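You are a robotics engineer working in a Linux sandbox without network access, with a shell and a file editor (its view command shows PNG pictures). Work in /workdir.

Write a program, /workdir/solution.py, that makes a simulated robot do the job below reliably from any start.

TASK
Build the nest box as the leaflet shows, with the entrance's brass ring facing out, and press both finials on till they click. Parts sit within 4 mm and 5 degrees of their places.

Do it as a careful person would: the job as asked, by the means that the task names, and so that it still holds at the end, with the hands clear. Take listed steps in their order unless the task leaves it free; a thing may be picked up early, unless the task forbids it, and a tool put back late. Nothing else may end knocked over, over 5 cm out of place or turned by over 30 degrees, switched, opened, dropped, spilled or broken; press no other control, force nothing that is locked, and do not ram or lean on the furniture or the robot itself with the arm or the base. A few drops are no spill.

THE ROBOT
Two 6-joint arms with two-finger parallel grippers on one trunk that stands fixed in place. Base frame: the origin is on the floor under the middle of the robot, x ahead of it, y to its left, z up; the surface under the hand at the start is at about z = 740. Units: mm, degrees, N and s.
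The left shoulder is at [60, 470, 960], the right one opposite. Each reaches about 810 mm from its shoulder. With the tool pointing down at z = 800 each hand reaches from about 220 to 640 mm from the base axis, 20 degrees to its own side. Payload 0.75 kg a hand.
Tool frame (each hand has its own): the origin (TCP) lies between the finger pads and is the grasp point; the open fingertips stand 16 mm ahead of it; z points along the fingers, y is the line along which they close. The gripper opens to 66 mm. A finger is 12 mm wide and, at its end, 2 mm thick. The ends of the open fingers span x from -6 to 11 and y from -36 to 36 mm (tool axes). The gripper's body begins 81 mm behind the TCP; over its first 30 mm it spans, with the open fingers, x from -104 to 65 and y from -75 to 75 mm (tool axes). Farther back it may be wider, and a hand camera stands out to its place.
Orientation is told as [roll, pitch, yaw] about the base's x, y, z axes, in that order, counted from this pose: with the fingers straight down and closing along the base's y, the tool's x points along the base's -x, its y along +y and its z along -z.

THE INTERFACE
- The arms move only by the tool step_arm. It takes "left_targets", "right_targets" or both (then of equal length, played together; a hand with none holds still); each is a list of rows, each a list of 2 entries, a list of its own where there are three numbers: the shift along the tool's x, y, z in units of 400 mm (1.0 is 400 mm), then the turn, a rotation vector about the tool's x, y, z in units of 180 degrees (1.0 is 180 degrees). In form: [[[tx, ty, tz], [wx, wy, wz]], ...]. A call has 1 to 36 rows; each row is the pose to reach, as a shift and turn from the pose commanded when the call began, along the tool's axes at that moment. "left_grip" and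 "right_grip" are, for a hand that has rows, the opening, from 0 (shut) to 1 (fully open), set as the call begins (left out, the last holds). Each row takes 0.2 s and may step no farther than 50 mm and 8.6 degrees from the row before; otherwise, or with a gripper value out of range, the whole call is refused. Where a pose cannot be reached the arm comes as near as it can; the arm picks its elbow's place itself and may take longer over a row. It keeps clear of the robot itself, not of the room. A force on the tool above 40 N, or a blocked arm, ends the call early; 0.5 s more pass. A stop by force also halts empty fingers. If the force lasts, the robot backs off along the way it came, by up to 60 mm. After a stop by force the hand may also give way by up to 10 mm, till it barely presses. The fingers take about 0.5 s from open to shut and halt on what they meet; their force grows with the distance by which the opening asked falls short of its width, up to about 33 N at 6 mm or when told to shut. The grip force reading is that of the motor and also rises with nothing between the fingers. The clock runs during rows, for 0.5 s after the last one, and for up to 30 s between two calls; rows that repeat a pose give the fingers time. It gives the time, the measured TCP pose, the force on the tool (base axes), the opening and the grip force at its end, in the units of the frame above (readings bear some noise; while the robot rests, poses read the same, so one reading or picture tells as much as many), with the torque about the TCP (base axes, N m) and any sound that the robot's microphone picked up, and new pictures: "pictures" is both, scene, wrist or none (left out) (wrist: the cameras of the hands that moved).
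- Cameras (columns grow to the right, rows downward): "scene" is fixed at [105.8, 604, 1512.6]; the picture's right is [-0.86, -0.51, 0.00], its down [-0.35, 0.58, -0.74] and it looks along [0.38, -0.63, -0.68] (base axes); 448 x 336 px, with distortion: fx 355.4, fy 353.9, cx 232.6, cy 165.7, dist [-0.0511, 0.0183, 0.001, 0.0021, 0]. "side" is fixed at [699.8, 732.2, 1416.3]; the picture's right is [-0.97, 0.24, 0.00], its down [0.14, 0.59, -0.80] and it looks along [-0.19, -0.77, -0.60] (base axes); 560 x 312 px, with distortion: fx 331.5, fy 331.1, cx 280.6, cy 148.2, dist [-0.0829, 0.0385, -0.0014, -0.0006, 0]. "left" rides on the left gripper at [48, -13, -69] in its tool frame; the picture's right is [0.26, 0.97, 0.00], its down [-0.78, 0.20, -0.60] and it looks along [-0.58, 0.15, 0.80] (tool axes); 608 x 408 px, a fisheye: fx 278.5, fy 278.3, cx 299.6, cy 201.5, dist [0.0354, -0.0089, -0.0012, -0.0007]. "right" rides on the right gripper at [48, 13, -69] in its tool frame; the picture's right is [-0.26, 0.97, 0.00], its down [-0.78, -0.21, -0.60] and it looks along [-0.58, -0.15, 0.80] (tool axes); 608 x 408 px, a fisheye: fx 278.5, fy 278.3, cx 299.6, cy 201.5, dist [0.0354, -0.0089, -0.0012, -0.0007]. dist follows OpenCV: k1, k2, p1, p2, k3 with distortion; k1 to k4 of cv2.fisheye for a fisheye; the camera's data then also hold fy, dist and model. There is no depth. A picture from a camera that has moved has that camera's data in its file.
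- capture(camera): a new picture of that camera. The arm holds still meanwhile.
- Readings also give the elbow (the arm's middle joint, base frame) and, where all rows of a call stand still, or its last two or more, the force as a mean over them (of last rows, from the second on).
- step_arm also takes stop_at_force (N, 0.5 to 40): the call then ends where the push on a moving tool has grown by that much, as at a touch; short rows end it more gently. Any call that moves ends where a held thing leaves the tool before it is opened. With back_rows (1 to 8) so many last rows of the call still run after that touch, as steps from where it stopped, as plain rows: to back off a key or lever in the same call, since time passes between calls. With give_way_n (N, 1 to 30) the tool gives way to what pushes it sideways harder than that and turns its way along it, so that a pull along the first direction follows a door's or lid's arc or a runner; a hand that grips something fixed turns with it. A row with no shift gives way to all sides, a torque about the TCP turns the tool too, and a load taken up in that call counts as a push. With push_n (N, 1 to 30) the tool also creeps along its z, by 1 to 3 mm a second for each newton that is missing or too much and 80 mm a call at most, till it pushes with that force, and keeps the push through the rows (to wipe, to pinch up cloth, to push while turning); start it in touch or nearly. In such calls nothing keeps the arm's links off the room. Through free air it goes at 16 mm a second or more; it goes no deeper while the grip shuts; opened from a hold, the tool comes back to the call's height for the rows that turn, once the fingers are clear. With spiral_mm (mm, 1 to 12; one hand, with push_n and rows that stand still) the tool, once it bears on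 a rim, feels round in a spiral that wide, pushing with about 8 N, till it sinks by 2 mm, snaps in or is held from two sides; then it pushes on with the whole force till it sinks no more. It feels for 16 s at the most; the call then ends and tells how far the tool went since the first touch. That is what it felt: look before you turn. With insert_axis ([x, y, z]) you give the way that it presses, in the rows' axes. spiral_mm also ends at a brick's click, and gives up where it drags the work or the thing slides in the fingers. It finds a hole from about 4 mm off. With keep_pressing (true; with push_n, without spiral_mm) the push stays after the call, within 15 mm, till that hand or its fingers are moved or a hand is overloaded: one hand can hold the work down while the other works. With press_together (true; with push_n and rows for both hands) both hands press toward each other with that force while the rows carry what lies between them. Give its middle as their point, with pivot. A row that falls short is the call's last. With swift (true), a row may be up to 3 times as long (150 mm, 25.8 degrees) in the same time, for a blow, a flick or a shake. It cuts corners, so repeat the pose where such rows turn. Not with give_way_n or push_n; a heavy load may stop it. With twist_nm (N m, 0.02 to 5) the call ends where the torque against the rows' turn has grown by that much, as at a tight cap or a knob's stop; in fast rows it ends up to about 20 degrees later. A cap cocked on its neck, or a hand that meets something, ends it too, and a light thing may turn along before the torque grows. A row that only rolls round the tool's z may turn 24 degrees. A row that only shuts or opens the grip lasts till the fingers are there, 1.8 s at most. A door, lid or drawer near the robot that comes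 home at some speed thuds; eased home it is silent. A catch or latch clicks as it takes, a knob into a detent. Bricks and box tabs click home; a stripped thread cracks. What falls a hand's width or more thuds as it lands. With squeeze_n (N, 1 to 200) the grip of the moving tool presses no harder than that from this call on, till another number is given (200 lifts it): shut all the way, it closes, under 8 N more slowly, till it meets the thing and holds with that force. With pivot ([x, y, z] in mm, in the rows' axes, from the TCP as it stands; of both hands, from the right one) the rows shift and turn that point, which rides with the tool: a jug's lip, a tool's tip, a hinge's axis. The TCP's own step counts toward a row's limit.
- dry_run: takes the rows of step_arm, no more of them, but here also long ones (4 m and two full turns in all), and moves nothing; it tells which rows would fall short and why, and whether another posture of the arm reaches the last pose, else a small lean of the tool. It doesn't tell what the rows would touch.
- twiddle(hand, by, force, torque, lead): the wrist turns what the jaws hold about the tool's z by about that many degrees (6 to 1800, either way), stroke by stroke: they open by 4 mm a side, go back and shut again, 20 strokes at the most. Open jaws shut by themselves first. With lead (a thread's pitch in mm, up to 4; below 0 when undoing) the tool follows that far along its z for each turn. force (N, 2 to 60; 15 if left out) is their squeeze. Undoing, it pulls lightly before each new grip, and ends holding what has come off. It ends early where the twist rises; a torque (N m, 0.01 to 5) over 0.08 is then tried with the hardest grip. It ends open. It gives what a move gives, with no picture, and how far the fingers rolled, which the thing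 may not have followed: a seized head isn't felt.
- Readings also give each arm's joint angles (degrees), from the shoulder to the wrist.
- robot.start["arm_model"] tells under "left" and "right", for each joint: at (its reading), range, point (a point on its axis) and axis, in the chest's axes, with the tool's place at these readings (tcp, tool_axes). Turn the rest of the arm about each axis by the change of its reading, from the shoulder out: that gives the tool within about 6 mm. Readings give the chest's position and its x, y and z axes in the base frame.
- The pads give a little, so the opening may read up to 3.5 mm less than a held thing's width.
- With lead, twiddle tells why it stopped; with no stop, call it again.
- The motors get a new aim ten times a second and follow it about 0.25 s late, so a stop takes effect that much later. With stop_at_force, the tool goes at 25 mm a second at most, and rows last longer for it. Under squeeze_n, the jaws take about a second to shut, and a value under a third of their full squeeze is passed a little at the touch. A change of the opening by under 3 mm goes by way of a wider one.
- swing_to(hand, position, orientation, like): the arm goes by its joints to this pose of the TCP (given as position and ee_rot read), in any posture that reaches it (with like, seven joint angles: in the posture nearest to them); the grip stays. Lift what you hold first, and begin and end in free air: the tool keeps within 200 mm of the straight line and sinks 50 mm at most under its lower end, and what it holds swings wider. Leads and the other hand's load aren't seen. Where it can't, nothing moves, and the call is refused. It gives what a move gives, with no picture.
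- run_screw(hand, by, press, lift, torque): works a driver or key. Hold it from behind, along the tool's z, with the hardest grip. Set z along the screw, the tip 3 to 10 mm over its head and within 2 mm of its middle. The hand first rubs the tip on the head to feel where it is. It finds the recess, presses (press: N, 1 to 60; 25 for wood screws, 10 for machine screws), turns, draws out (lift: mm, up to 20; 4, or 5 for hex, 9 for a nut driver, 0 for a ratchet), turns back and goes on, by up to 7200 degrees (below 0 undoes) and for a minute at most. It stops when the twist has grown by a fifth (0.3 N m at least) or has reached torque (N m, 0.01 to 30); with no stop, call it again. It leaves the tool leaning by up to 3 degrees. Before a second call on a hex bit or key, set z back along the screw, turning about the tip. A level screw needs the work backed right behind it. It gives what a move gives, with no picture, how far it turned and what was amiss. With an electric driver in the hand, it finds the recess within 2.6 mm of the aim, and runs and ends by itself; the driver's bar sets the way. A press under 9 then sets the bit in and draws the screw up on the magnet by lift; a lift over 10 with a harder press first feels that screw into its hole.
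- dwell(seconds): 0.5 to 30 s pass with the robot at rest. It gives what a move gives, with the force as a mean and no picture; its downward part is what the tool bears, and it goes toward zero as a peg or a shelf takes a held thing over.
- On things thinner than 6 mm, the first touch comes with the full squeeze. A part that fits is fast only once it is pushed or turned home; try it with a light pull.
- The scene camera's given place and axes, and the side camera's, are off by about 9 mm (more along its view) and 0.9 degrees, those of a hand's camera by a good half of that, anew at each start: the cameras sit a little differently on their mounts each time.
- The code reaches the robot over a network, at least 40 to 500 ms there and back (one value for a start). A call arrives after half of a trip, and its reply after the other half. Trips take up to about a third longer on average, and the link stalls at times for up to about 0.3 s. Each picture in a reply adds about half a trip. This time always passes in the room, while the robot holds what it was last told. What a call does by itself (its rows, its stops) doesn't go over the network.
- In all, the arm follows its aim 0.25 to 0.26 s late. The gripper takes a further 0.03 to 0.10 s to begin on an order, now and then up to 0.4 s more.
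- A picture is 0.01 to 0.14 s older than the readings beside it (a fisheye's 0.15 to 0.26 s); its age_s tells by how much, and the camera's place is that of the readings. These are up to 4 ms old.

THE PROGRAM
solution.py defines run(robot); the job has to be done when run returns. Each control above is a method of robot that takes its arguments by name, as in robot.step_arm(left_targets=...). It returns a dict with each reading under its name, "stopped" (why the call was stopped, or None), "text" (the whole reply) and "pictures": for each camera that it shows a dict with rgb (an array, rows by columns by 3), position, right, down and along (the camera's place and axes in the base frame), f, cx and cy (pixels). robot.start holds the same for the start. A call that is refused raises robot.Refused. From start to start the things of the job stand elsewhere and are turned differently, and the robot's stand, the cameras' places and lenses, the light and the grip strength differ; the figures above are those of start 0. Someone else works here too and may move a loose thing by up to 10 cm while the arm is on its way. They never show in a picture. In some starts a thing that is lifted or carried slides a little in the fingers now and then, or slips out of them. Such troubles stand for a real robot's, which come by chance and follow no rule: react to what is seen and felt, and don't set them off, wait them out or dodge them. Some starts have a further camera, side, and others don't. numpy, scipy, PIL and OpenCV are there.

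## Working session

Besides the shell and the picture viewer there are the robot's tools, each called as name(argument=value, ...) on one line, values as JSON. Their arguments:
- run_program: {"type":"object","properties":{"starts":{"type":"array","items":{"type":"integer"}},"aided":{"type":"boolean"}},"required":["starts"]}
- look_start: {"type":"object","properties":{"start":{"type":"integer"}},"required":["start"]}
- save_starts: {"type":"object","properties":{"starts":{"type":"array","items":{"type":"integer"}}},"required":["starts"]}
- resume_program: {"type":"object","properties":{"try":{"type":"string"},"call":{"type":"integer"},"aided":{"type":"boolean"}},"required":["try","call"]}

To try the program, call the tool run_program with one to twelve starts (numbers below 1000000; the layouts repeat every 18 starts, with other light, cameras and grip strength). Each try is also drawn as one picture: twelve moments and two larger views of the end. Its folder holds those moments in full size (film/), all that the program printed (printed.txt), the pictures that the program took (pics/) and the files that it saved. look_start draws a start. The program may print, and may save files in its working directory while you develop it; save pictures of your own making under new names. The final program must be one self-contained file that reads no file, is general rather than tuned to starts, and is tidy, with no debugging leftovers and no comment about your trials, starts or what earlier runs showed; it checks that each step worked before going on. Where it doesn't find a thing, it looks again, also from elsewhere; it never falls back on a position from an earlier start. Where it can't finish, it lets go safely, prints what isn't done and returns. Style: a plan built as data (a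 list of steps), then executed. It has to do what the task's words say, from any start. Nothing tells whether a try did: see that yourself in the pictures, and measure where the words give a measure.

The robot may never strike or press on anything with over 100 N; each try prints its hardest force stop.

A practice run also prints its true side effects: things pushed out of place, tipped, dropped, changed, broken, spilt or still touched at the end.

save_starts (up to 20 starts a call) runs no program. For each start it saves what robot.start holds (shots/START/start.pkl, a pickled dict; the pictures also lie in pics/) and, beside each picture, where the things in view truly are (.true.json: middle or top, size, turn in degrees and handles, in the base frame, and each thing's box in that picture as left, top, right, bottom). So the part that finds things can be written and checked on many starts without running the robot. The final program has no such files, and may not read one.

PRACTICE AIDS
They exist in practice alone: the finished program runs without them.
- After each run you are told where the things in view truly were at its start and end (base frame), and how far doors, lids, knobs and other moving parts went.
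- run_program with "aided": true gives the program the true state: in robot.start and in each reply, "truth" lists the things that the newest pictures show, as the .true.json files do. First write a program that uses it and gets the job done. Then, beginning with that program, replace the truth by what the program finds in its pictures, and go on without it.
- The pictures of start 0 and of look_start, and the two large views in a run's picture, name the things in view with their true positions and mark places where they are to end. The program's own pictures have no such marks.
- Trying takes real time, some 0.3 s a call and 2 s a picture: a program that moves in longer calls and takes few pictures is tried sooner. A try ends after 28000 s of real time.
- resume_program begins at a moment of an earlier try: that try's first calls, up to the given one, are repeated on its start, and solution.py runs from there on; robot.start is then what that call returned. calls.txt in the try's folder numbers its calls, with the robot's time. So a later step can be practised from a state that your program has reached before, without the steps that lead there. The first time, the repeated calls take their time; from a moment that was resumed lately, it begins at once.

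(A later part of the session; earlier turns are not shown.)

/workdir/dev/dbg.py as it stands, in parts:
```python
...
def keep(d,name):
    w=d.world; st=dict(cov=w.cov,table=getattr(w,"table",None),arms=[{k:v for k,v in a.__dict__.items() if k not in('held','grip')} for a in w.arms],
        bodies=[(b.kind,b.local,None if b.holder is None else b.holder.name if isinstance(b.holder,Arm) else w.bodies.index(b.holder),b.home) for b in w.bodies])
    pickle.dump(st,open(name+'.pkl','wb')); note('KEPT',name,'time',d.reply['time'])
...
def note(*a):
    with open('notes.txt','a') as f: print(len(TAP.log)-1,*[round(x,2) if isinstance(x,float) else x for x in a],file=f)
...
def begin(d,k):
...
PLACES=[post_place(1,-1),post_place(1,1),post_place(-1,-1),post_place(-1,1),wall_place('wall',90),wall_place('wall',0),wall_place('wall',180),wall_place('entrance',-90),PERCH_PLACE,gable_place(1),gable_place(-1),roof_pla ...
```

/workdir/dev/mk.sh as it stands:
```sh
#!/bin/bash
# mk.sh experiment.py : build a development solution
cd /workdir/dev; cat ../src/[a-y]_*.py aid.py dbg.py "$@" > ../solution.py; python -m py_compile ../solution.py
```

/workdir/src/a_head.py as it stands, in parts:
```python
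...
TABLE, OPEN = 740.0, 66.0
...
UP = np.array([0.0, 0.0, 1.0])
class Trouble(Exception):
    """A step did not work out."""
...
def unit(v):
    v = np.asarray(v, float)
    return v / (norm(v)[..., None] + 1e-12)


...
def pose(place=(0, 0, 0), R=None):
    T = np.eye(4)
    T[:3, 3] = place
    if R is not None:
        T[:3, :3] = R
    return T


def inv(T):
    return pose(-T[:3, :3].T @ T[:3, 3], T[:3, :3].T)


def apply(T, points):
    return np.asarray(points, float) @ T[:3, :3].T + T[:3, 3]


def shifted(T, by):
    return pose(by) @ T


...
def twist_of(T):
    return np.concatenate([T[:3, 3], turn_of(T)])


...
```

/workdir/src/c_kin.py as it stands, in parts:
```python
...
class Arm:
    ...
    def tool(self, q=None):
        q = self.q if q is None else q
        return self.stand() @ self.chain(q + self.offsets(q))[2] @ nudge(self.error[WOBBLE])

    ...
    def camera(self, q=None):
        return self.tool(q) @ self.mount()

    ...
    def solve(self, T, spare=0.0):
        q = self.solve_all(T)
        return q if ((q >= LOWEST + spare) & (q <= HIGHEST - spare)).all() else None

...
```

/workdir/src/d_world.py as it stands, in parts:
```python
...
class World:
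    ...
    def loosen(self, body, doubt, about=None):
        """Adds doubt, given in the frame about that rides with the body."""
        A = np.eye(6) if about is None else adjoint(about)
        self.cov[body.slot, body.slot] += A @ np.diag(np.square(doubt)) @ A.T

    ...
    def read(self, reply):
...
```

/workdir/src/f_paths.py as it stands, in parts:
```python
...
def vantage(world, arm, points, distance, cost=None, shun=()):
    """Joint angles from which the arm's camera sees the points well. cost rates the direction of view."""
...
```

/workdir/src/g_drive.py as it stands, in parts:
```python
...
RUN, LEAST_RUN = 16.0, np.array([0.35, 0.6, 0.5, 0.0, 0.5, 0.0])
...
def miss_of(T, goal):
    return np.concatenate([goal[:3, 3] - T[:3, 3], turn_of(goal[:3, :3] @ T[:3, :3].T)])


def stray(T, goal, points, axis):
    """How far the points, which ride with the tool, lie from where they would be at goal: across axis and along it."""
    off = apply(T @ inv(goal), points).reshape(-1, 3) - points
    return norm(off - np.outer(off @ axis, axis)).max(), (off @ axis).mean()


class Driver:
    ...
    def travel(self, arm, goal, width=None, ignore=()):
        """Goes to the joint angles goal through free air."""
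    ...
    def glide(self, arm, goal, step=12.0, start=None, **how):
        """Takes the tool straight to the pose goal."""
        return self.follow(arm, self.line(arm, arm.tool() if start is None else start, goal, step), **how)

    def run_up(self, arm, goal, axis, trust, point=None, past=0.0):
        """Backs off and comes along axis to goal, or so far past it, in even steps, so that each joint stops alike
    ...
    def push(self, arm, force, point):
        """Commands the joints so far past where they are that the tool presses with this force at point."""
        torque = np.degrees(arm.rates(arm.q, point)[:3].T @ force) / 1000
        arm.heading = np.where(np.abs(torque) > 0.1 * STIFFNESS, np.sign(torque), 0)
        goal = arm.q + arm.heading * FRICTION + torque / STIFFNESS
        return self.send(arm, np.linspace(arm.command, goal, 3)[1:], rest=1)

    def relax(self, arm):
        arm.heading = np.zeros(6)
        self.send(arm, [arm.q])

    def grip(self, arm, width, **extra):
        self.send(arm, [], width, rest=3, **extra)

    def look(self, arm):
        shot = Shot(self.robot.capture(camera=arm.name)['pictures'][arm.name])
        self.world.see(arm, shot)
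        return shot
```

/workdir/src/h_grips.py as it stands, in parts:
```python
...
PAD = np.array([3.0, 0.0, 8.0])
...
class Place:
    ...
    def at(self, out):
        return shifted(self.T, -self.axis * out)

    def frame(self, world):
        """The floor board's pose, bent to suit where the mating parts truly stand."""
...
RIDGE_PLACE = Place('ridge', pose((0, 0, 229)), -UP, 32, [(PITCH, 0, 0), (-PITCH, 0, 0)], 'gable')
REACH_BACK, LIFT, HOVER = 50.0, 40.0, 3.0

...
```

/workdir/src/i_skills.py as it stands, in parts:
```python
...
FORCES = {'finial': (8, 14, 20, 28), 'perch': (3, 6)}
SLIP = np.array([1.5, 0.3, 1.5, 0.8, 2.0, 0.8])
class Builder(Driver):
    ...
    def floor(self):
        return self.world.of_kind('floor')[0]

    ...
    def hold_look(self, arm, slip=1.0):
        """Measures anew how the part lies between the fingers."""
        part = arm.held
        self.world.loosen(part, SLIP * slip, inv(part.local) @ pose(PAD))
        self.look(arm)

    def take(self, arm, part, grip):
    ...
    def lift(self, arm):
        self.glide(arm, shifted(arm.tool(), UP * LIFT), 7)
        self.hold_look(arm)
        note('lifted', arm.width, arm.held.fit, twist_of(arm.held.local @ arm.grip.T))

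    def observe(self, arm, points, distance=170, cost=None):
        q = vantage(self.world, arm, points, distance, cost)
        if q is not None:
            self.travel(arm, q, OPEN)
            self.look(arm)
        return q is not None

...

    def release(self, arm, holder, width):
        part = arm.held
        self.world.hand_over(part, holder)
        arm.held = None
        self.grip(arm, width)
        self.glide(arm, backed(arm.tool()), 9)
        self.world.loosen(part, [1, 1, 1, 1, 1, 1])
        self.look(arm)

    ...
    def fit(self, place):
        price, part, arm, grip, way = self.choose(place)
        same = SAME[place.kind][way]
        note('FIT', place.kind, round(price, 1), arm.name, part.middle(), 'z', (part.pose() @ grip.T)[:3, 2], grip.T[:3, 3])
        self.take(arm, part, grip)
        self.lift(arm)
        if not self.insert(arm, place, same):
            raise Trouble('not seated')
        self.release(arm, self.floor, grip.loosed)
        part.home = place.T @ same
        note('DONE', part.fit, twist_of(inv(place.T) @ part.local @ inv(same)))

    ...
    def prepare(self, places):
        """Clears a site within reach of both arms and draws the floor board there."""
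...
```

resume_program(try="011_start0", call=168, aided=true)

```text
start 0: the program ran to its end; ended at 511 s after 78 calls; force stops 0; side effects: nb post4 on the floor; nb wall2 is still touched; picture: runs/014_start0/film.png
truly, at the start (base frame, mm): mortised floor board middle [560.0, 15.0, 749.0], turned -86.0 degrees; grooved post middle [427.0, 165.0, 828.0], turned -90.0 degrees; grooved post middle [493.0, 165.0, 828.0], turned 90.0 degrees; grooved post middle [558.0, 165.0, 828.0], turned 0.0 degrees; grooved post middle [622.0, 165.0, 828.0], turned -90.0 degrees; entrance wall middle [510.0, 255.0, 817.0], turned 0.0 degrees; plain wall middle [510.0, 305.0, 817.0], turned 0.0 degrees; plain wall middle [510.0, 355.0, 817.0], turned 0.0 degrees; plain wall middle [510.0, 405.0, 817.0], turned 0.0 degrees; walnut perch middle [410.0, -64.0, 746.0], turned -82.0 degrees; pine gable middle [545.0, -169.0, 791.0], turned -86.0 degrees; pine gable middle [624.0, -224.0, 791.0], turned -83.0 degrees; teal roof board middle [540.0, -335.0, 803.0], turned -3.0 degrees; teal roof board middle [540.0, -385.0, 803.0], turned -3.0 degrees; white ridge bar middle [405.0, -160.0, 751.0], turned -171.0 degrees; red finial middle [677.0, -300.0, 756.0], turned -51.0 degrees
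truly, at the end (base frame, mm): mortised floor board middle [397.0, 31.0, 749.0], turned -91.0 degrees; grooved post middle [455.0, 165.0, 778.0], turned 180.0 degrees; grooved post middle [452.0, -28.0, 826.0], turned 89.0 degrees; grooved post middle [340.0, -23.0, 826.0], turned -1.0 degrees; grooved post middle [244.0, 103.0, 14.0], turned 14.0 degrees; entrance wall middle [510.0, 255.0, 817.0], turned 0.0 degrees; plain wall middle [452.0, 13.0, 968.0], turned -91.0 degrees; plain wall middle [510.0, 355.0, 817.0], turned 0.0 degrees; plain wall middle [510.0, 405.0, 817.0], turned 0.0 degrees; walnut perch middle [451.0, -237.0, 746.0], turned -121.0 degrees; pine gable middle [545.0, -169.0, 791.0], turned -86.0 degrees; pine gable middle [624.0, -224.0, 791.0], turned -83.0 degrees; teal roof board middle [540.0, -335.0, 803.0], turned -3.0 degrees; teal roof board middle [540.0, -385.0, 803.0], turned -3.0 degrees; white ridge bar middle [405.0, -160.0, 751.0], turned -171.0 degrees; red finial middle [677.0, -300.0, 756.0], turned -51.0 degrees
real 355 cpu 45
```

```bash
cd /workdir/runs; for d in 014*; do cat $d/notes.txt | cut -c1-170; done
```

```text
1   ! None {'heard': 'thud'}
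1 FIT 5.22 left [ 0.4  0.  -0.9] [-16.5   0.  127.5]
6 at grip 1.63 0.5
7 at grip 1.1 0.04
8 width 7.1 32.4
10 lifted 7.1 0.73 [-0.1  0.2 -0.9 -0.   0.4  0.3]
14    poor post:29/333 post:16/351 wall:54/53 wall rack:34/37
14 view [-73.5 -98.  113.5] q [ 42.6  35.9  43.5  14.9  82.7 -43.9]
16 KEPT h4 time 399.6
18    poor post:29/308 post:18/346 wall:47/52 wall rack:40/33
19 (0, 0) hover [ -0.5   0.9 142.4] seen [ -0.4   0.9 142.5   0.2   0.2  -0.1] tap [ -2.2  -1.3 138.7] -- 
21    poor post:28/315 post:18/356 wall:25/206 wall:52/52 wall rack:28/33
22 (0, 0) hover [  0.8  -0.5 144.1] seen [  0.8  -0.5 144.1  -0.   -0.1   0.1] tap [ -2.2   0.7 138.4] -- 
24    poor post:29/317 post:16/358 wall:39/206 wall rack:39/33
26    poor post:28/315 post:18/129 post:14/357 wall:20/198 wall:53/52 wall rack:32/33
26 (0, 0) hover [ -0.1  -0.4 144.5] seen [ -0.1  -0.4 144.5  -0.1   0.1  -0.1] tap [ -3.4  -0.  136.4] IN [-3.4 -0.   0.1]
28    poor post:30/318 post:16/357 wall:19/204 wall:53/52 wall rack:28/33
30    poor post:28/312 post:13/130 post:15/353 wall:17/197 wall rack:35/33
30 (0, 1) hover [ -1.7  -0.1 148.5] seen [ -1.7  -0.1 148.5  -0.2   0.3  -0.2] tap [ -1.8  -1.1 135.1] IN [-1.8 -1.1  0.3]
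32    poor post:27/312 post:25/138 post:17/351 wall:18/208 wall:54/53 wall rack:42/33
34    poor post:27/311 post:9/138 post:14/354 post:16/351 floor:13/79 wall:8/190 wall:53/53 wall rack:36/33
34 (0, -1) hover [ -2.6   0.6 145.3] seen [ -2.6   0.6 145.3  -0.2   0.6   0.2] tap [  1.4  -2.6 130.8] IN [ 1.4 -2.6  0.4]
36    poor post:33/316 post:16/355 wall:12/208 wall rack:43/33
38    poor post:35/316 post:17/134 post:17/354 wall:6/195 wall rack:42/33
38 (1.5, 0) hover [  1.3   0.2 145.1] seen [  1.3   0.3 145.1  -0.1   0.    0.1] tap [ -1.2  -1.1 134.4] IN [-1.2 -1.1  0.3]
40    poor post:36/313 post:16/353 wall:10/208 wall rack:35/33
42    poor post:34/308 post:9/133 post:15/354 wall:9/190 wall rack:37/32
42 (-1.5, 0) hover [  1.7   0.3 143.2] seen [  1.7   0.3 143.2   0.2  -0.3   0.2] tap [ -3.1   0.1 132. ] IN [-3.1  0.1 -0.1]
44    poor post:27/313 post:16/354 wall:9/207 wall rack:37/32
46    poor post:31/308 post:15/353 wall:9/199 wall rack:33/32
46 (0, 0) hover [  1.3  -0.4 141.8] seen [  1.3  -0.3 141.8  -0.1  -0.4   0.2] tap [ -0.7   0.4 133.8] IN [-0.7  0.4 -0.1]
48    poor post:30/315 post:17/343 wall:9/208 wall rack:36/32
50    poor post:30/306 post:15/341 wall:10/205 wall rack:36/32
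50 (0, 2) hover [ -0.3   1.  145.5] seen [ -0.3   1.  145.5  -0.1   0.3   0. ] tap [ -1.    1.6 136.6] IN [-1.   1.6 -0.1]
52    poor post:28/319 post:15/342 wall:10/203 wall rack:38/31
54    poor post:30/317 post:12/134 post:18/341 wall:9/188 wall rack:34/31
54 (0, -2) hover [ -0.1  -0.2 146.3] seen [ -0.1  -0.2 146.3  -0.    0.2  -0. ] tap [ -2.7  -1.9 132.5] IN [-2.7 -1.9  0. ]
56    poor post:31/315 post:17/341 wall:7/209 wall rack:34/31
58    poor post:30/308 post:16/341 wall:8/204 wall rack:30/31
58 (3, 0) hover [  0.1   1.6 145.5] seen [  0.1   1.6 145.5   0.1   0.1  -0.1] tap [  3.3  -0.2 134.8] IN [ 3.3 -0.2 -0.1]
60    poor post:31/322 post:16/340 wall:10/204 wall rack:34/31
62    poor post:28/315 post:30/133 post:18/340 wall:6/189 wall rack:34/31
62 (-3, 0) hover [  0.9  -1.5 144.5] seen [  1.   -1.5 144.5  -0.4  -0.1   0.1] tap [ -5.1  -0.6 134.3] IN [-5.1 -0.5  0.1]
64    poor post:26/316 post:15/340 wall:10/206 wall rack:30/31
66    poor post:32/311 post:16/340 wall:14/199 wall rack:34/31
66 (0, 0) hover [  0.4   0.6 146. ] seen [  0.4   0.6 146.    0.1   0.1   0.1] tap [ -0.4   0.2 135.3] IN [-0.4  0.2  0. ]
68    poor post:30/315 post:15/340 wall:12/207 wall rack:30/31
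70    poor post:27/305 post:28/133 post:18/343 wall:10/196 wall rack:34/31
70 (0, 1) hover [ -0.3   0.4 143.7] seen [ -0.2   0.4 143.7  -0.1   0.   -0. ] tap [ -2.5   1.6 133.4] IN [-2.5  1.6 -0.1]
72    poor post:28/314 post:13/340 wall:11/205 wall rack:19/31
74    poor post:27/311 post:14/340 wall:12/194 wall rack:23/31
74 (0, -1) hover [ -0.9   0.6 143.6] seen [ -0.9   0.6 143.6   0.1   0.1   0. ] tap [  0.5  -1.6 134.5] IN [ 0.5 -1.6  0.1]
76    poor post:26/321 post:13/340 wall:14/200 wall rack:26/31
78    poor post:32/301 post:18/135 post:17/340 wall:8/190 wall rack:29/32
78 (0, 0) hover [  0.6  -1.4 147.3] seen [  0.6  -1.4 147.3  -0.3  -0.    0.2] tap [ -1.6   1.1 131.7] IN [-1.6  1.1  0.1]
78 KEPT last time 510.3
```

```bash
cd /workdir/dev; python - <<'E'
s=open('../src/i_skills.py').read()
a=s.index("    def observe("); b=s.index("    def release(")
s=s[:a]+'''    def observe(self, arm, points, distance=170, cost=None, shun=()):
        """Looks at the points from a good place; tells the direction of that view."""
        q = vantage(self.world, arm, points, distance, cost, shun)
        if q is None:
            return None
        self.travel(arm, q, OPEN)
        self.look(arm)
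        return unit(np.atleast_2d(points).mean(0) - arm.camera()[:3, 3])

    def insert(self, arm, place, same):
        world, part, other = self.world, arm.held, self.world.other(arm)

        def goal(out):
            return place.frame(world) @ place.at(out) @ same @ inv(part.local)

        def mouth():
            return apply(place.frame(world), place.mouth)

        def off():
            return stray(arm.tool(), goal(place.depth), mouth(), axis)

        def state():
            return twist_of(inv(place.frame(world) @ place.T) @ part.pose() @ inv(same))

        def come(past, trust):
            self.run_up(arm, goal(place.depth), axis, trust, mouth().mean(0), past)

        axis, views = self.floor.pose()[:3, :3] @ place.axis, []
        self.travel(arm, arm.solve(goal(place.depth + HOVER + RUN), -2))
        self.hold_look(arm)
        note('carried', part.fit, twist_of(part.local @ arm.grip.T), arm.q)
        for attempt in range(12):
            if attempt % 3 == 0:
                view = self.observe(other, mouth() - axis * 8, cost=lambda v: 60 * abs(v @ axis - 0.6), shun=views)
                views += [] if view is None else [view]
                note('observed', part.fit, view, twist_of(inv(self.floor.pose()) @ place.frame(world)))
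            if attempt == 0:
                come(-HOVER - 4, 0.9)
            for k in range(4):
                come(-HOVER, 0.5)
                if off()[0] < 1.5:
                    break
            before = state()
            world.loosen(part, SLIP * 0.3, inv(part.local) @ pose(PAD))
            self.look(other)
            note('  hover', k, before[:3], 'seen', state(), part.fit)
            come(TAP_DEPTH, 0)
            before = state()
            self.hold_look(arm, 2)
            self.look(other)
            note('  tap', before[:3], 'seen', state(), part.fit, 'hand', twist_of(part.local @ arm.grip.T), 'IN' if off()[1] > 2.5 else '--')
            if off()[1] < 2.5:
                come(-HOVER - 4, 0)
                self.hold_look(arm)
                continue
            home, out = goal(0), place.depth - off()[1]
            while out > 0:
                step = min(out + 1, 30)
                self.glide(arm, shifted(home, -axis * (out - step)), 5, shifted(home, -axis * out), trust=0)
                out -= step
                left = miss_of(arm.tool(), home)[:3] @ axis
                note('  in', round(out, 1), round(left, 1), state(), arm.force)
                if left - out > 7:
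                    break
            for force in FORCES.get(place.kind, (8,)):
                self.push(arm, axis * force, mouth().mean(0))
                note('  push', force, state(), arm.force, arm.width)
            self.relax(arm)
            self.hold_look(arm, 2.5)
            self.look(other)
            note('  seated', part.fit, state(), twist_of(part.local @ arm.grip.T))
            if off()[1] > place.depth - 2:
                return True
            self.glide(arm, shifted(arm.tool(), -axis * (off()[1] + HOVER + RUN)), 6)
            self.hold_look(arm)
        return False

'''+s[b:]
s=s.replace("SLIP = ","TAP_DEPTH = 5.0\nSLIP = ",1)
s=s.replace('''        self.take(arm, part, grip)
        self.lift(arm)
        if not self.insert(arm, place, same):
            raise Trouble('not seated')
''','''        origin = part.pose()
        self.take(arm, part, grip)
        self.lift(arm)
        if not self.insert(arm, place, same):
            self.travel(arm, arm.solve(shifted(origin, UP * LIFT) @ inv(part.local), -2))
            self.glide(arm, origin @ inv(part.local), 4)
            self.release(arm, None, grip.open)
            raise Trouble('not seated')
''')
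open('../src/i_skills.py','w').write(s)
s=open('../src/h_grips.py').read()
s=s.replace("50.0, 40.0, 3.0","50.0, 40.0, 4.5")
open('../src/h_grips.py','w').write(s)
E
cat > e4.py <<'E'
def experiment(d):
    begin(d,int(os.getcwd().split('start')[-1])); d.prepare(PLACES)
    keep(d,'k0')
    for i,p in enumerate(PLACES[:-1]):
        try: d.fit(p)
        except Trouble as e:
            note('TROUBLE',e); print('TROUBLE',p.kind,e)
            if p.kind in('post','gable') or any(a.held for a in d.world.arms): break
        keep(d,f'k{i+1}')
E
./mk.sh e4.py; cat allfake.sh; (python fake.py 2 >/dev/null; grep -c . /tmp/fk/start2/notes.txt; grep -E 'FIT|TROUBLE|Error' /tmp/fk/start2/notes.txt | cut -c1-100)
```

```text
#!/bin/bash
cd /workdir/dev; mkdir -p /tmp/fk
printf "%s\n" "$@" | xargs -P2 -I{} sh -c 'python fake.py {} > /tmp/fk/{}.txt 2>&1'
for k in "$@"; do echo -n "$k: "; awk '/SITE/{printf "%s%s%s ",$3,$4,$5} /DRAG/{printf "D%.0f ",$4} / MOVE /{printf "M-%s%.0f ",substr($3,1,2),$5} /FIT/{printf "%s%s%.0f ",substr($3,1,1),toupper(substr($5,1,1)),$4} /KEPT last/{printf "calls %s t %.0f ",$4,$6} /^real/{printf "cpu %s ",$4} /^[A-Za-z]*(Trouble|Error)/{printf "%s",$0} END{print ""}' /tmp/fk/$k.txt; done
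241
27 FIT post 0.8 left [377. 215. 828.] z [-0.   0.4 -0.9] [  6.    0.  112.1]
43 FIT post 0.0 left [443. 215. 828.] z [ 0.  0. -1.] [  0.  -3. 114.]
59 FIT post 0.3 left [508. 215. 828.] z [ 0.  -0.2 -1. ] [  0.   -1.3 114.4]
77 FIT post 0.4 left [572. 215. 828.] z [ 0.2  0.  -1. ] [  0.    1.3 114.4]
93 FIT wall 0.9 left [460.  455.  817.5] z [-0.4  0.  -0.9] [  6.    0.  125.1]
113 FIT wall 6.4 left [460.  405.  817.5] z [-0.4  0.  -0.9] [  6.    0.  125.1]
136 FIT wall 0.1 left [460.  355.  817.5] z [ 0.  0. -1.] [  3.   0. 127.]
159 FIT entrance 0.3 left [460.  305.  817.5] z [ 0.2  0.  -1. ] [  1.3   0.  127.4]
192 FIT perch 0.5 right [ 421.  -120.   746.6] z [ 0.2  0.  -1. ] [-23.8   0.   11. ]
208 FIT gable 6.2 right [ 541.  -165.   791.5] z [ 0.   0.4 -0.9] [ 0.5  0.  50.5]
225 FIT gable 0.8 right [ 486.  -157.   791.5] z [-0.   0.4 -0.9] [ 0.5  0.  50.5]
243 FIT roof 0.4 right [ 490. -335.  803.] z [ 0.  0. -1.] [  3.   0. 106.]
261 FIT roof 7.2 right [ 490. -285.  803.] z [ 0.9 -0.  -0.4] [-87.5   0.   85.5]
292 FIT ridge 4.1 right [ 370. -150.  751.] z [ 0.7 -0.  -0.7] [ 3.9  0.  21.6]
308 FIT finial 6.3 right [ 642.  -120.   756.5] z [ 0.4  0.6 -0.7] [-1.8 -3.1 20.8]
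```

run_program(starts=[0,2,3,15], aided=true)

```text
start 0: the program ran to its end; ended at 283 s after 149 calls; force stops 0; side effects: none; picture: runs/015_start0/film.png
truly, at the start (base frame, mm): mortised floor board middle [560.0, 15.0, 749.0], turned -86.0 degrees; grooved post middle [427.0, 165.0, 828.0], turned -90.0 degrees; grooved post middle [493.0, 165.0, 828.0], turned 90.0 degrees; grooved post middle [558.0, 165.0, 828.0], turned 0.0 degrees; grooved post middle [622.0, 165.0, 828.0], turned -90.0 degrees; entrance wall middle [510.0, 255.0, 817.0], turned 0.0 degrees; plain wall middle [510.0, 305.0, 817.0], turned 0.0 degrees; plain wall middle [510.0, 355.0, 817.0], turned 0.0 degrees; plain wall middle [510.0, 405.0, 817.0], turned 0.0 degrees; walnut perch middle [410.0, -64.0, 746.0], turned -82.0 degrees; pine gable middle [545.0, -169.0, 791.0], turned -86.0 degrees; pine gable middle [624.0, -224.0, 791.0], turned -83.0 degrees; teal roof board middle [540.0, -335.0, 803.0], turned -3.0 degrees; teal roof board middle [540.0, -385.0, 803.0], turned -3.0 degrees; white ridge bar middle [405.0, -160.0, 751.0], turned -171.0 degrees; red finial middle [677.0, -300.0, 756.0], turned -51.0 degrees
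truly, at the end (base frame, mm): mortised floor board middle [394.0, 32.0, 749.0], turned -90.0 degrees; grooved post middle [427.0, 165.0, 828.0], turned -90.0 degrees; grooved post middle [492.0, 166.0, 828.0], turned 90.0 degrees; grooved post middle [558.0, 165.0, 828.0], turned 0.0 degrees; grooved post middle [622.0, 165.0, 828.0], turned -90.0 degrees; entrance wall middle [510.0, 255.0, 817.0], turned 0.0 degrees; plain wall middle [510.0, 305.0, 817.0], turned 0.0 degrees; plain wall middle [510.0, 355.0, 817.0], turned 0.0 degrees; plain wall middle [510.0, 405.0, 817.0], turned 0.0 degrees; walnut perch middle [452.0, -237.0, 746.0], turned -120.0 degrees; pine gable middle [545.0, -169.0, 791.0], turned -86.0 degrees; pine gable middle [624.0, -224.0, 791.0], turned -83.0 degrees; teal roof board middle [540.0, -335.0, 803.0], turned -3.0 degrees; teal roof board middle [540.0, -385.0, 803.0], turned -3.0 degrees; white ridge bar middle [405.0, -160.0, 751.0], turned -171.0 degrees; red finial middle [677.0, -300.0, 756.0], turned -51.0 degrees
TROUBLE post not seated
real 718 cpu 65

start 2: the program ran to its end; ended at 1295 s after 645 calls; force stops 4, the hardest at 40 N; side effects: none; picture: runs/015_start2/film.png
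truly, at the start (base frame, mm): mortised floor board middle [558.0, 54.0, 749.0], turned -104.0 degrees; grooved post middle [377.0, 215.0, 828.0], turned -90.0 degrees; grooved post middle [443.0, 215.0, 828.0], turned 90.0 degrees; grooved post middle [508.0, 215.0, 828.0], turned 0.0 degrees; grooved post middle [572.0, 215.0, 828.0], turned -90.0 degrees; entrance wall middle [460.0, 305.0, 817.0], turned 0.0 degrees; plain wall middle [460.0, 355.0, 817.0], turned 0.0 degrees; plain wall middle [460.0, 405.0, 817.0], turned 0.0 degrees; plain wall middle [460.0, 455.0, 817.0], turned 0.0 degrees; walnut perch middle [407.0, -40.0, 746.0], turned -83.0 degrees; pine gable middle [486.0, -157.0, 791.0], turned -83.0 degrees; pine gable middle [541.0, -165.0, 791.0], turned -91.0 degrees; teal roof board middle [490.0, -285.0, 803.0], turned -3.0 degrees; teal roof board middle [490.0, -335.0, 803.0], turned -3.0 degrees; white ridge bar middle [321.0, -171.0, 751.0], turned -99.0 degrees; red finial middle [642.0, -120.0, 756.0], turned 50.0 degrees
truly, at the end (base frame, mm): mortised floor board middle [366.0, 40.0, 749.0], turned -89.0 degrees; grooved post middle [423.0, -15.0, 826.0], turned 91.0 degrees; grooved post middle [311.0, -17.0, 826.0], turned 0.0 degrees; grooved post middle [421.0, 97.0, 826.0], turned -179.0 degrees; grooved post middle [309.0, 95.0, 826.0], turned -89.0 degrees; entrance wall middle [310.0, 39.0, 827.0], turned -89.0 degrees; plain wall middle [365.0, 96.0, 827.0], turned 1.0 degrees; plain wall middle [367.0, -16.0, 827.0], turned -179.0 degrees; plain wall middle [422.0, 41.0, 827.0], turned 91.0 degrees; walnut perch middle [449.0, -184.0, 746.0], turned 100.0 degrees; pine gable middle [311.0, 39.0, 950.0], turned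 -89.0 degrees; pine gable middle [422.0, 40.0, 950.0], turned -89.0 degrees; teal roof board middle [366.0, 97.0, 933.0], turned 91.0 degrees; teal roof board middle [490.0, -335.0, 803.0], turned -3.0 degrees; white ridge bar middle [367.0, 40.0, 980.0], turned 1.0 degrees; red finial middle [422.0, 40.0, 1008.0], turned 22.0 degrees
TROUBLE roof no free way for the right arm
real 3230 cpu 260

start 3: the program ran to its end; ended at 493 s after 241 calls; force stops 0; side effects: none; picture: runs/015_start3/film.png
truly, at the start (base frame, mm): mortised floor board middle [564.0, 160.0, 749.0], turned -7.0 degrees; grooved post middle [377.0, 315.0, 828.0], turned -90.0 degrees; grooved post middle [443.0, 315.0, 828.0], turned 90.0 degrees; grooved post middle [508.0, 315.0, 828.0], turned 0.0 degrees; grooved post middle [572.0, 315.0, 828.0], turned -90.0 degrees; entrance wall middle [460.0, 405.0, 817.0], turned 0.0 degrees; plain wall middle [460.0, 455.0, 817.0], turned 0.0 degrees; plain wall middle [460.0, 505.0, 817.0], turned 0.0 degrees; plain wall middle [460.0, 555.0, 817.0], turned 0.0 degrees; walnut perch middle [338.0, 176.0, 746.0], turned -114.0 degrees; pine gable middle [447.0, -18.0, 791.0], turned -94.0 degrees; pine gable middle [587.0, -74.0, 791.0], turned -115.0 degrees; teal roof board middle [490.0, -185.0, 803.0], turned -3.0 degrees; teal roof board middle [490.0, -235.0, 803.0], turned -3.0 degrees; white ridge bar middle [359.0, -59.0, 751.0], turned -89.0 degrees; red finial middle [399.0, 127.0, 756.0], turned 102.0 degrees
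truly, at the end (base frame, mm): mortised floor board middle [371.0, 31.0, 749.0], turned -2.0 degrees; grooved post middle [425.0, -26.0, 826.0], turned 88.0 degrees; grooved post middle [443.0, 316.0, 828.0], turned 91.0 degrees; grooved post middle [428.0, 86.0, 826.0], turned 178.0 degrees; grooved post middle [572.0, 315.0, 828.0], turned -90.0 degrees; entrance wall middle [460.0, 405.0, 817.0], turned 0.0 degrees; plain wall middle [460.0, 455.0, 817.0], turned 0.0 degrees; plain wall middle [460.0, 505.0, 817.0], turned 0.0 degrees; plain wall middle [460.0, 555.0, 817.0], turned 0.0 degrees; walnut perch middle [338.0, 176.0, 746.0], turned -114.0 degrees; pine gable middle [431.0, -390.0, 791.0], turned 0.0 degrees; pine gable middle [587.0, -74.0, 791.0], turned -115.0 degrees; teal roof board middle [490.0, -185.0, 803.0], turned -3.0 degrees; teal roof board middle [490.0, -235.0, 803.0], turned -3.0 degrees; white ridge bar middle [312.0, -209.0, 751.0], turned -90.0 degrees; red finial middle [281.0, 61.0, 756.0], turned 125.0 degrees
TROUBLE post not seated
real 1146 cpu 101

start 15: the program ran to its end; ended at 1178 s after 573 calls; force stops 1, the hardest at 50 N; side effects: nb perch is still touched; picture: runs/015_start15/film.png
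truly, at the start (base frame, mm): mortised floor board middle [452.0, 37.0, 749.0], turned 178.0 degrees; grooved post middle [377.0, 215.0, 828.0], turned -90.0 degrees; grooved post middle [443.0, 215.0, 828.0], turned 90.0 degrees; grooved post middle [508.0, 215.0, 828.0], turned 0.0 degrees; grooved post middle [572.0, 215.0, 828.0], turned -90.0 degrees; entrance wall middle [460.0, 305.0, 817.0], turned 0.0 degrees; plain wall middle [460.0, 355.0, 817.0], turned 0.0 degrees; plain wall middle [460.0, 405.0, 817.0], turned 0.0 degrees; plain wall middle [460.0, 455.0, 817.0], turned 0.0 degrees; walnut perch middle [308.0, 53.0, 746.0], turned -101.0 degrees; pine gable middle [477.0, -158.0, 791.0], turned -84.0 degrees; pine gable middle [579.0, -58.0, 791.0], turned -86.0 degrees; teal roof board middle [490.0, -285.0, 803.0], turned -3.0 degrees; teal roof board middle [490.0, -335.0, 803.0], turned -3.0 degrees; white ridge bar middle [400.0, -158.0, 751.0], turned -76.0 degrees; red finial middle [294.0, -40.0, 756.0], turned -112.0 degrees
truly, at the end (base frame, mm): mortised floor board middle [337.0, 72.0, 749.0], turned 159.0 degrees; grooved post middle [369.0, 0.0, 826.0], turned 68.0 degrees; grooved post middle [410.0, 104.0, 826.0], turned 159.0 degrees; grooved post middle [265.0, 41.0, 826.0], turned -21.0 degrees; grooved post middle [306.0, 145.0, 826.0], turned -112.0 degrees; entrance wall middle [306.0, 434.0, 744.0], turned 18.0 degrees; plain wall middle [358.0, 124.0, 827.0], turned 159.0 degrees; plain wall middle [317.0, 20.0, 828.0], turned 158.0 degrees; plain wall middle [389.0, 52.0, 827.0], turned 69.0 degrees; walnut perch middle [259.0, 59.0, 909.0], turned -83.0 degrees; pine gable middle [477.0, -158.0, 791.0], turned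 -84.0 degrees; pine gable middle [579.0, -58.0, 791.0], turned -86.0 degrees; teal roof board middle [490.0, -285.0, 803.0], turned -3.0 degrees; teal roof board middle [490.0, -335.0, 803.0], turned -3.0 degrees; white ridge bar middle [400.0, -158.0, 751.0], turned -76.0 degrees; red finial middle [283.0, -120.0, 756.0], turned -113.0 degrees
TROUBLE entrance not seated
TROUBLE perch the right arm was stopped on its way
real 2891 cpu 222
```

```bash
cd /workdir/runs; cat > ../dev/sum.sh <<'E'
#!/bin/bash
# one line per part: taps and final state
for d in /workdir/runs/$1*; do echo "== $(basename $d)"; awk '/ FIT /{printf "\n%s %s%s%.0f ",$1,$3,toupper(substr($5,1,1)),$4} / MOVE /{printf "\n%s move-%s ",$1,$3} / DRAG /{printf "\n%s drag ",$1} /  tap /{printf "%s",($NF=="IN")?"I":"."} /  seated /{printf "s"} / DONE /{$1="";$2="";printf " %s",$0} /TROUBLE|Error|Trouble|  ! /{printf " <%s>",$0} /KEPT last/{printf "\nend call %s t %s\n",$1,$5}' $d/notes.txt | cut -c1-200| grep .; done
E
chmod +x ../dev/sum.sh; ../dev/sum.sh 015
```

```text
== 015_start0
11 move-perch 
25 drag 
36 postL3 ............ <149 TROUBLE not seated>
end call 149 t 283.2
== 015_start15
11 move-finial 
25 move-perch 
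41 drag 
53 postL1 Is   0.81 [ 1.4 -0.5 0.5 -0.1 -0.1 -0.2]
79 postL0 .Is   0.96 [ 0.7 -0.6 -0.4 -0.1 0. -0. ]
118 postL0 Is   0.97 [ 0.1 0.2 0. 0. 0. -0.2]
146 postL0 Is   0.85 [ 0.2 -0.6 0.8 0.1 -0.1 0.4]
173 wallL1 ...Is   0.92 [ 2.7 0.1 -0.2 -0. -1.4 -0.3]
227 wallL8 ........Is   0.97 [-1.9 -0.5 0.7 -0.3 0.7 -0.1]
332 wallL0 Is   0.91 [ 1.2 -0.3 -1.1 -0.1 -0.1 -0.1]
365 entranceL0 .IsIsIsIsIsIsIsIsIsIsIs <564 TROUBLE not seated>
564 perchR1  <573   ! stopped in row 31 (right hand): the force on the tool passed its limit at 50 N (the readings are from after the stop); the commanded pose is now the measured one {'stopped in row
end call 573 t 1177.5
== 015_start2
11 move-perch  <24   ! stopped in row 11 (right hand): the force on the tool passed its limit at 40 N (the readings are from after the stop); the commanded pose is now the measured one {'stopped in ro
27 drag 
42 postL1 Is   0.9 [-0.2 -0.3 0.9 -0.1 0.3 0.7]
68 postL0 Is   0.81 [-1.7 -0. -0.7 -0.1 0.7 -0. ]
95 postL0 .Is   0.96 [ 0.2 -0.7 -0.6 0.1 -0.1 -0.3]
129 postL0 Is   0.78 [ 0.2 -0.4 0.6 0.1 0. -0.1]
156 wallL1 ..Is   0.84 [-1.1 0.7 -0.6 0.1 0.2 0.1]
201 wallL8 .........Is   0.98 [ 4.6 -0.2 -0.5 -0.1 -1.7 0. ]
310 wallL0 Is.Is..Is   0.97 [-0.8 1.3 -0.8 0.5 0. 0.2]
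402 entranceL0 Is   0.87 [-0.8 -0.1 0.3 -0.2 0.4 -0.1]
434 perchR0  <440   ! stopped in row 6 (right hand): the force on the tool passed its limit at 40 N (the readings are from after the stop); the commanded pose is now the measured one {'stopped in row 
464 gableR8  <478   ! stopped in row 3 (right hand): the force on the tool passed its limit at 40 N (the readings are from after the stop); the commanded pose is now the measured one {'stopped in row 
505 gableR1 Is   0.85 [-0.4 0.2 0.7 0.3 0.3 0.2]
533 roofR0 Is   0.91 [-1.5 0.3 -0.7 0.2 1. 0.1]
560 roofR9  <561 TROUBLE no free way for the right arm>
561 move-ridge 
576 ridgeR4 IsIs   0.47 [ 0.5 0.9 2. 0.6 -0.3 0.3]
615 finialR6 I <636   ! None {'heard': 'snap'}>s   0.88 [ 1.4 0.6 0.5 -0.1 -1.1 -1. ]
end call 645 t 1295.3
== 015_start3
11 move-gable 
26 move-finial 
44 move-ridge 
59 drag 
71 postL2 Is   0.91 [-0.3 -0.5 0.7 -0.2 0.3 0. ]
98 postL0 Is   0.92 [ 0.1 -0.5 -0.5 -0.1 0. -0.3]
126 postL0 ............ <241 TROUBLE not seated>
end call 241 t 492.8
```

```bash
cd /workdir/runs; grep -v poor 015_start0/notes.txt | sed -n '/FIT post/,$p' | cut -c1-175 | head -24; echo; grep -v poor 015_start3/notes.txt | awk '$1>=126' | cut -c1-175 | head -22
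```

```text
36 FIT post 3.2 left [492.6 164.8 828. ] z [ 0.  -0.4 -0.9] [  6.    0.  112.1]
41 at grip 0.44 -0.23
42 width 27.1 32.8
44 lifted 27.1 0.89 [-0.   0.3 -0.2 -1.2 -0.1 -0.7]
46 carried 0.88 [-0.1  0.2  0.  -1.1  0.  -0.5] [ 48.   49.6  44.5  12.8  66.6 136.4]
48 observed 0.93 [ 0.3  0.6 -0.7] [0. 0. 0. 0. 0. 0.]
52   hover 1 [-0.2 -0.7 21.8] seen [ 0.5 -1.  21.5  0.1 -0.2 -0.1] 0.96
55   tap [-4.9  0.8 15.7] seen [-0.5  2.  16.1  0.7 -1.4  0.5] 0.91 hand [ 0.5 -0.2 -0.5 -0.7 -3.  -0.6] --
59   hover 0 [-0.6 -1.2 22.8] seen [-0.  -2.5 22.7 -0.8  0.2  0.1] 0.96
62   tap [-0.3  0.2 14.2] seen [-0.7  0.7 14.2  0.3  0.2  0.1] 0.88 hand [ 0.6 -0.1 -0.5 -0.9 -3.3 -0.7] --
68   hover 2 [-0.2  0.1 21.5] seen [-0.4 -1.7 21.4 -0.6  0.2 -0.1] 0.95
71   tap [-0.8 -0.1 14.1] seen [-0.2  0.9 14.1  0.4 -0.2  0.2] 0.8 hand [ 0.6 -0.1 -0.6 -0.9 -3.8 -0.7] --
75 observed 0.77 [ 0.   0.7 -0.7] [0. 0. 0. 0. 0. 0.]
77   hover 0 [-0.3 -0.3 22.2] seen [ 0.5 -0.5 21.7 -0.3 -0.2 -0.2] 0.93
80   tap [-2.1 -0.7 15. ] seen [-3.  -0.5 15.6  0.   0.6  0.2] 0.91 hand [ 0.6 -0.2 -0.6 -0.7 -4.  -0.6] --
84   hover 0 [ 0.   1.2 21.3] seen [ 1.   0.4 20.9 -0.2 -0.2 -0.1] 0.9
87   tap [-3.6  0.8 15.6] seen [-2.8  1.1 15.8  0.1  0.   0. ] 0.83 hand [ 1.  -0.2 -0.7 -0.6 -5.4 -0.6] --
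91   hover 0 [-0.1  0.4 19.5] seen [ 0.3  0.1 19.7 -0.1 -0.4  0.2] 0.9
94   tap [-3.5 -1.1 15.7] seen [-2.2 -1.2 15.5 -0.1  0.1  0.4] 0.88 hand [ 1.2 -0.2 -0.8 -0.7 -6.6 -0.7] --
98 observed 0.87 [ 0.6  0.6 -0.5] [0. 0. 0. 0. 0. 0.]
100   hover 0 [-0.1  0.1 20.2] seen [ 0.4 -0.4 20.4 -0.1 -0.  -0.1] 0.84
103   tap [-1.7 -0.2 15. ] seen [-0.3  0.2 14.8  0.3 -0.4  0.2] 0.93 hand [ 1.4 -0.  -1.  -0.8 -7.9 -0.8] --
108   hover 1 [ 1.1  0.3 20.7] seen [ 1.6 -0.7 21.2 -0.5 -0.2 -0.2] 0.86
111   tap [ 0.6  0.6 14.7] seen [ 0.4  0.7 14.4  0.1 -0.   0.3] 0.91 hand [ 1.5 -0.1 -0.9 -0.6 -8.  -0.9] --

126 DONE 0.92 [ 0.1 -0.5 -0.5 -0.1  0.  -0.3]
126 KEPT k2 time 289.4
126 FIT post 0.2 left [442.5 315.  828. ] z [ 0.2  0.  -1. ] [  0.   -1.3 114.4]
132 at grip 0.66 -0.54
133 width 27.1 32.8
135 lifted 27.1 0.94 [-0.2 -0.  -0.2 -0.1 -0.4  0.4]
137 carried 0.91 [-0.5 -0.   0.2 -0.1 -0.3  0.4] [ 61.2  38.7  62.    4.2  70.3 -24.7]
140 observed 0.96 [-0.1  0.7 -0.7] [0. 0. 0. 0. 0. 0.]
146   hover 3 [ 1.2  1.2 21.1] seen [ 1.1  1.5 21.   0.6 -0.2 -0.1] 0.9
149   tap [-0.4 -1.6 14.1] seen [-0.1 -0.9 14.1 -0.2  0.1  0.1] 0.92 hand [-0.5  0.   0.1 -0.1  0.3  0.2] --
154   hover 1 [ 0.   1.  20.8] seen [-0.2  1.  21.1  0.2 -0.3 -0.2] 0.92
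157   tap [-0.2 -4.8 16.1] seen [-0.5 -2.8 17.1  0.7  0.3 -0.3] 0.75 hand [-0.6 -0.  -0.2  0.2  2.   0.3] --
161   hover 0 [-0.1 -0.5 20.6] seen [-0.7  0.4 20.   0.4  0.6 -0.1] 0.9
164   tap [-0.5 -2.7 16.5] seen [-0.8 -1.  17.2  0.5 -0.1 -0.1] 0.82 hand [-0.9  0.  -0.2  0.3  3.8  0. ] --
168 observed 0.99 [ 0.2  0.9 -0.5] [0. 0. 0. 0. 0. 0.]
170   hover 0 [ 0.8  0.1 20. ] seen [ 0.9  0.2 20.  -0.2 -0.2  0. ] 1.0
173   tap [-0.9 -3.9 17.4] seen [-1.5 -1.9 17.1  0.5  0.3  0.3] 0.98 hand [-1.4  0.1 -0.   0.5  5.   0.1] --
177   hover 0 [-1.1  0.2 20.3] seen [-1.2  0.8 20.3  0.1  0.1 -0.3] 0.97
180   tap [ 0.1 -2.9 17.1] seen [-0.2 -1.5 17.   0.2  0.   0.2] 0.99 hand [-1.5  0.1 -0.1  0.3  5.4  0. ] --
185   hover 1 [ 0.2 -0.  19.8] seen [ 0.1  0.1 19.7 -0.1 -0.1 -0.1] 1.0
188   tap [ 0.9 -4.  17. ] seen [ 0.3 -1.4 17.   0.8 -0.1  0.1] 0.98 hand [-1.8  0.1 -0.   0.5  7.2  0. ] --
192 observed 0.97 [ 0.2  0.6 -0.8] [0. 0. 0. 0. 0. 0.]
```

```bash
cd /workdir/runs; f(){ grep -v poor $1/notes.txt | awk -v a=$2 -v b=$3 '$1>=a && $1<=b' | grep -vE 'at grip|width|lifted|KEPT|  in ' | tr -s ' ' | sed 's/\[ /[/g' | cut -c1-150; }; f 015_start2 156 402; 
```

```text
156 DONE 0.78 [0.2 -0.4 0.6 0.1 0. -0.1]
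156 FIT wall 1.2 left [460.3 454.9 817. ] z [-0.4 0. -0.9] [6. 0. 125.1]
166 carried 0.88 [1.1 0.1 1.4 0.2 0.4 0.1] [43.4 30.2 53. 17.7 81.4 133.7]
169 observed 0.8 [0.8 0.1 -0.5] [-0. -0.3 -0.3 -0.2 -0. -0.1]
172 hover 0 [-0. 0.2 143.6] seen [-0.1 -0.2 144.7 -0.2 0.1 0.3] 0.97
175 tap [-2.9 -2. 140.9] seen [-1.7 0.7 140. 0.8 0.1 -0.1] 0.97 hand [0.8 -0.2 1.2 -0.6 -0.4 -0.1] --
179 hover 0 [1. -0.4 144.2] seen [0.9 -0.4 145.4 -0.1 0. 0.1] 0.97
182 tap [-3.3 -2.8 140.8] seen [-2.3 -2.5 140.3 -0.2 0. -0.3] 0.99 hand [1.1 -0.1 1.1 -0.1 -0.9 -0. ] --
186 hover 0 [0.6 0.1 143. ] seen [1.4 -0.6 144.3 -0. -0.8 -0.2] 0.97
189 tap [-0.4 -0.9 134.5] seen [-0.5 -0.3 133.6 0.2 -0. -0.2] 0.97 hand [0.9 0.1 1.3 0.2 -0.9 -0. ] IN
195 push 8 [-1. 0.7 -0.8 0. 0.3 -0. ] [7.6 -6.6 9. ] 7.2
198 seated 0.93 [-0.6 0.3 -0. -0. 0.3 0.3] [0.3 0.1 0.1 0.3 -1. -0.2]
201 DONE 0.84 [-1.1 0.7 -0.6 0.1 0.2 0.1]
201 FIT wall 8.3 left [460.3 405. 817. ] z [-0.4 0. -0.9] [6. 0. 125.1]
213 carried 0.9 [-0.8 0. 0.3 0.1 0.4 -0.3] [65.4 42.8 31.7 -21.4 96.9 -118.3]
216 observed 0.96 [0.3 0.8 -0.6] [-0.1 -0.3 -0.2 0. 0. 0.1]
221 hover 2 [-1. 0.2 144.1] seen [-0.6 0.5 144.1 0.3 0. -0. ] 0.94
224 tap [0. 0.2 140.4] seen [-0.3 0.9 140.1 -0.1 -0.2 -0.4] 0.97 hand [-0.5 0. 0.3 0.2 -0.3 -0.1] --
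228 hover 0 [0.2 0.1 144.2] seen [-0.5 0.3 143.9 0.2 0.6 0.1] 0.97
231 tap [3.1 0.7 141.1] seen [2.6 1.4 140.3 -0.1 -0.5 -0.2] 0.97 hand [-0.5 0.1 0.4 0.3 -0.5 -0. ] --
235 hover 0 [-0.2 0.4 144.2] seen [-0.4 0.3 144.5 -0. 0.3 -0.3] 0.71
238 tap [2.5 0.9 140.7] seen [1.8 0.7 140.3 -0.2 -0.4 -0.1] 0.95 hand [-0.5 0. 0.2 0.3 -0.5 -0. ] --
242 observed 0.98 [-0.6 0.7 -0.5] [-0.1 -0.3 -0.2 0. 0. 0.1]
247 hover 3 [-0.1 -0.6 144.1] seen [-0. 0.1 144.7 0.1 0.2 -0.2] 0.95
250 tap [-1. -0.4 140.3] seen [-1. -0.9 139.9 -0.6 -0.2 0.1] 0.97 hand [-0.6 0. 0.3 0.2 -0.5 -0. ] --
254 hover 0 [-0.8 0.4 144.1] seen [-1.4 0.7 144. -0.1 0.3 -0.1] 0.94
257 tap [3.1 1.8 140.6] seen [2.4 1.8 140.5 0.1 -0.5 -0.1] 0.99 hand [-0.6 -0. 0.2 0.2 -0.7 -0. ] --
261 hover 0 [0.7 0.4 149.1] seen [0.4 0.7 149.2 -0.1 0.2 0. ] 0.97
264 tap [4. 0.9 140.6] seen [3.1 1.3 140.2 -0. -0.5 -0.3] 0.98 hand [-0.5 0. 0.3 0.4 -0.9 0.1] --
268 observed 0.98 [-0.1 1. -0.2] [-0.2 -0.2 -0.2 -0. 0. 0.1]
271 hover 1 [-0.2 -1.1 143.9] seen [-0.3 -1. 144.1 -0.1 0.1 -0.3] 0.96
274 tap [1. 0.7 140.1] seen [1.7 0.3 139.7 -0.5 -0.9 0.4] 0.95 hand [-0.5 0.1 0.3 0.3 -0.4 -0.2] --
279 hover 1 [-1.4 0.2 144.3] seen [-2. 0.2 144.7 -0.2 0.3 0.1] 0.95
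282 tap [3.5 0.8 140.9] seen [2.9 1. 140.4 -0.1 -0.6 0.2] 0.96 hand [-0.4 0. 0.3 0.3 -1.1 -0. ] --
286 hover 0 [0.4 -0. 144.9] seen [-0.2 -0. 145. 0.2 0.4 -0.1] 0.96
289 tap [3. 0.3 140.5] seen [2.9 0.1 140.5 -0.5 -0.6 0.2] 0.98 hand [-0.4 0. 0.2 0.3 -1.1 -0.1] --
293 observed 0.97 [-0.3 0.8 -0.6] [-0.2 -0.2 -0.1 -0. 0.1 0.1]
295 hover 0 [0.3 0.8 143.8] seen [0.6 0.7 143.8 0. -0. 0.3] 0.95
298 tap [0.2 -0.2 133.9] seen [0.1 0.1 133.7 0. -0.1 0.1] 0.86 hand [-0.6 0. 0.3 0.2 -0.9 -0.2] IN
304 push 8 [0.3 1.3 0.1 0.2 -0.2 -0.3] [-8.3 14.7 0.1] 7.2
307 seated 0.91 [4.6 0.1 -0.3 -0.1 -1.8 0.2] [-0.9 0.1 0.7 0. 0.7 -0.7]
310 DONE 0.98 [4.6 -0.2 -0.5 -0.1 -1.7 0. ]
310 FIT wall 0.2 left [460.1 355.3 817. ] z [0.2 0. -1. ] [1.3 0. 127.4]
321 carried 0.9 [0.6 -0.1 -0.7 0.1 0.2 -0.1] [55.4 19.8 67.2 -10.5 86.3 56.4]
324 observed 0.92 [-0.2 0.7 -0.6] [-0.3 -0.1 -0.3 0. 0.2 0.3]
329 hover 2 [0.3 -0.3 144.6] seen [0.7 -0.7 145.1 -0.1 -0.2 -0.1] 0.92
332 tap [0.7 0.5 134.2] seen [0.4 0.7 134. 0.3 -0.2 0.2] 0.91 hand [0.6 0. -0.2 0.2 0.3 -0.3] IN
337 push 8 [-6.4 1.5 20.6 1. 0.9 0.9] [-0.9 2.9 5.7] 7.3
340 seated 0.84 [-1.7 0.3 19.6 0.6 -1.5 0.8] [0.2 0.2 0.6 -0.2 2.8 -0. ]
346 hover 2 [-0.9 -0.4 144.2] seen [-1.4 -0.8 145.4 -0.3 0.2 -0.1] 0.93
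349 tap [-3.2 1.1 137.6] seen [8. 1. 137.5 0.2 -5. 0.8] 0.94 hand [-0.7 0.1 0.1 0.3 8.2 -0.3] --
354 hover 1 [1.1 0.6 144.9] seen [0.3 0.5 145.1 0. 0.4 0.2] 0.96
357 tap [0.4 0.3 136.1] seen [0.9 0.2 135.7 0. -0.4 0.1] 0.85 hand [-1.3 0.2 0.3 0.4 9.5 -0.3] IN
362 push 8 [0.1 1.3 22.2 0.5 0.2 0.7] [2. -2.3 9.1] 6.8
365 seated 0.82 [1.8 0.3 22.2 0.2 -0.4 0.8] [-1.2 0.1 -0. 0.1 10. -0.3]
370 observed 0.99 [-0.6 0.4 -0.7] [-0.1 -0.1 -0.4 0. 0.1 0.3]
373 hover 1 [-0.9 1. 145. ] seen [-0.6 0.2 145.5 -0.3 0.3 -0. ] 0.9
376 tap [-2.5 2.7 140.9] seen [-1.5 1.3 140.2 -0.2 0.4 -0.2] 0.95 hand [-1.6 0. 0. -0.2 9.9 0. ] --
380 hover 0 [-0.8 -0.6 144.2] seen [-1.4 -0.8 144.3 -0.4 0.3 -0.5] 0.95
383 tap [-3.8 3.2 140.8] seen [-3.5 2. 140.7 -0. 0.5 -0.1] 0.92 hand [-1.6 -0.1 -0.4 -0.1 9.9 0. ] --
387 hover 0 [0.1 0.4 145.1] seen [-1.4 0.2 145.2 -0.1 0.8 -0.1] 0.95
390 tap [-0.1 1.1 136.3] seen [0.8 0.6 135.4 -0.1 -0.6 -0.1] 0.73 hand [-1.8 -0.1 -0.5 0.1 10.5 0. ] IN
396 push 8 [-0.1 1. 0.6 -0. 0.1 -0.1] [-1.3 4.5 5.8] 6.8
399 seated 1.0 [0.2 1.3 -0.7 0.5 -0.4 0.3] [-2. 0.5 0.7 0.6 10.8 -0.5]
402 DONE 0.97 [-0.8 1.3 -0.8 0.5 0. 0.2]
402 FIT entrance 0.2 left [459.9 305.2 817. ] z [0.2 0. -1. ] [1.3 0. 127.4]
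```

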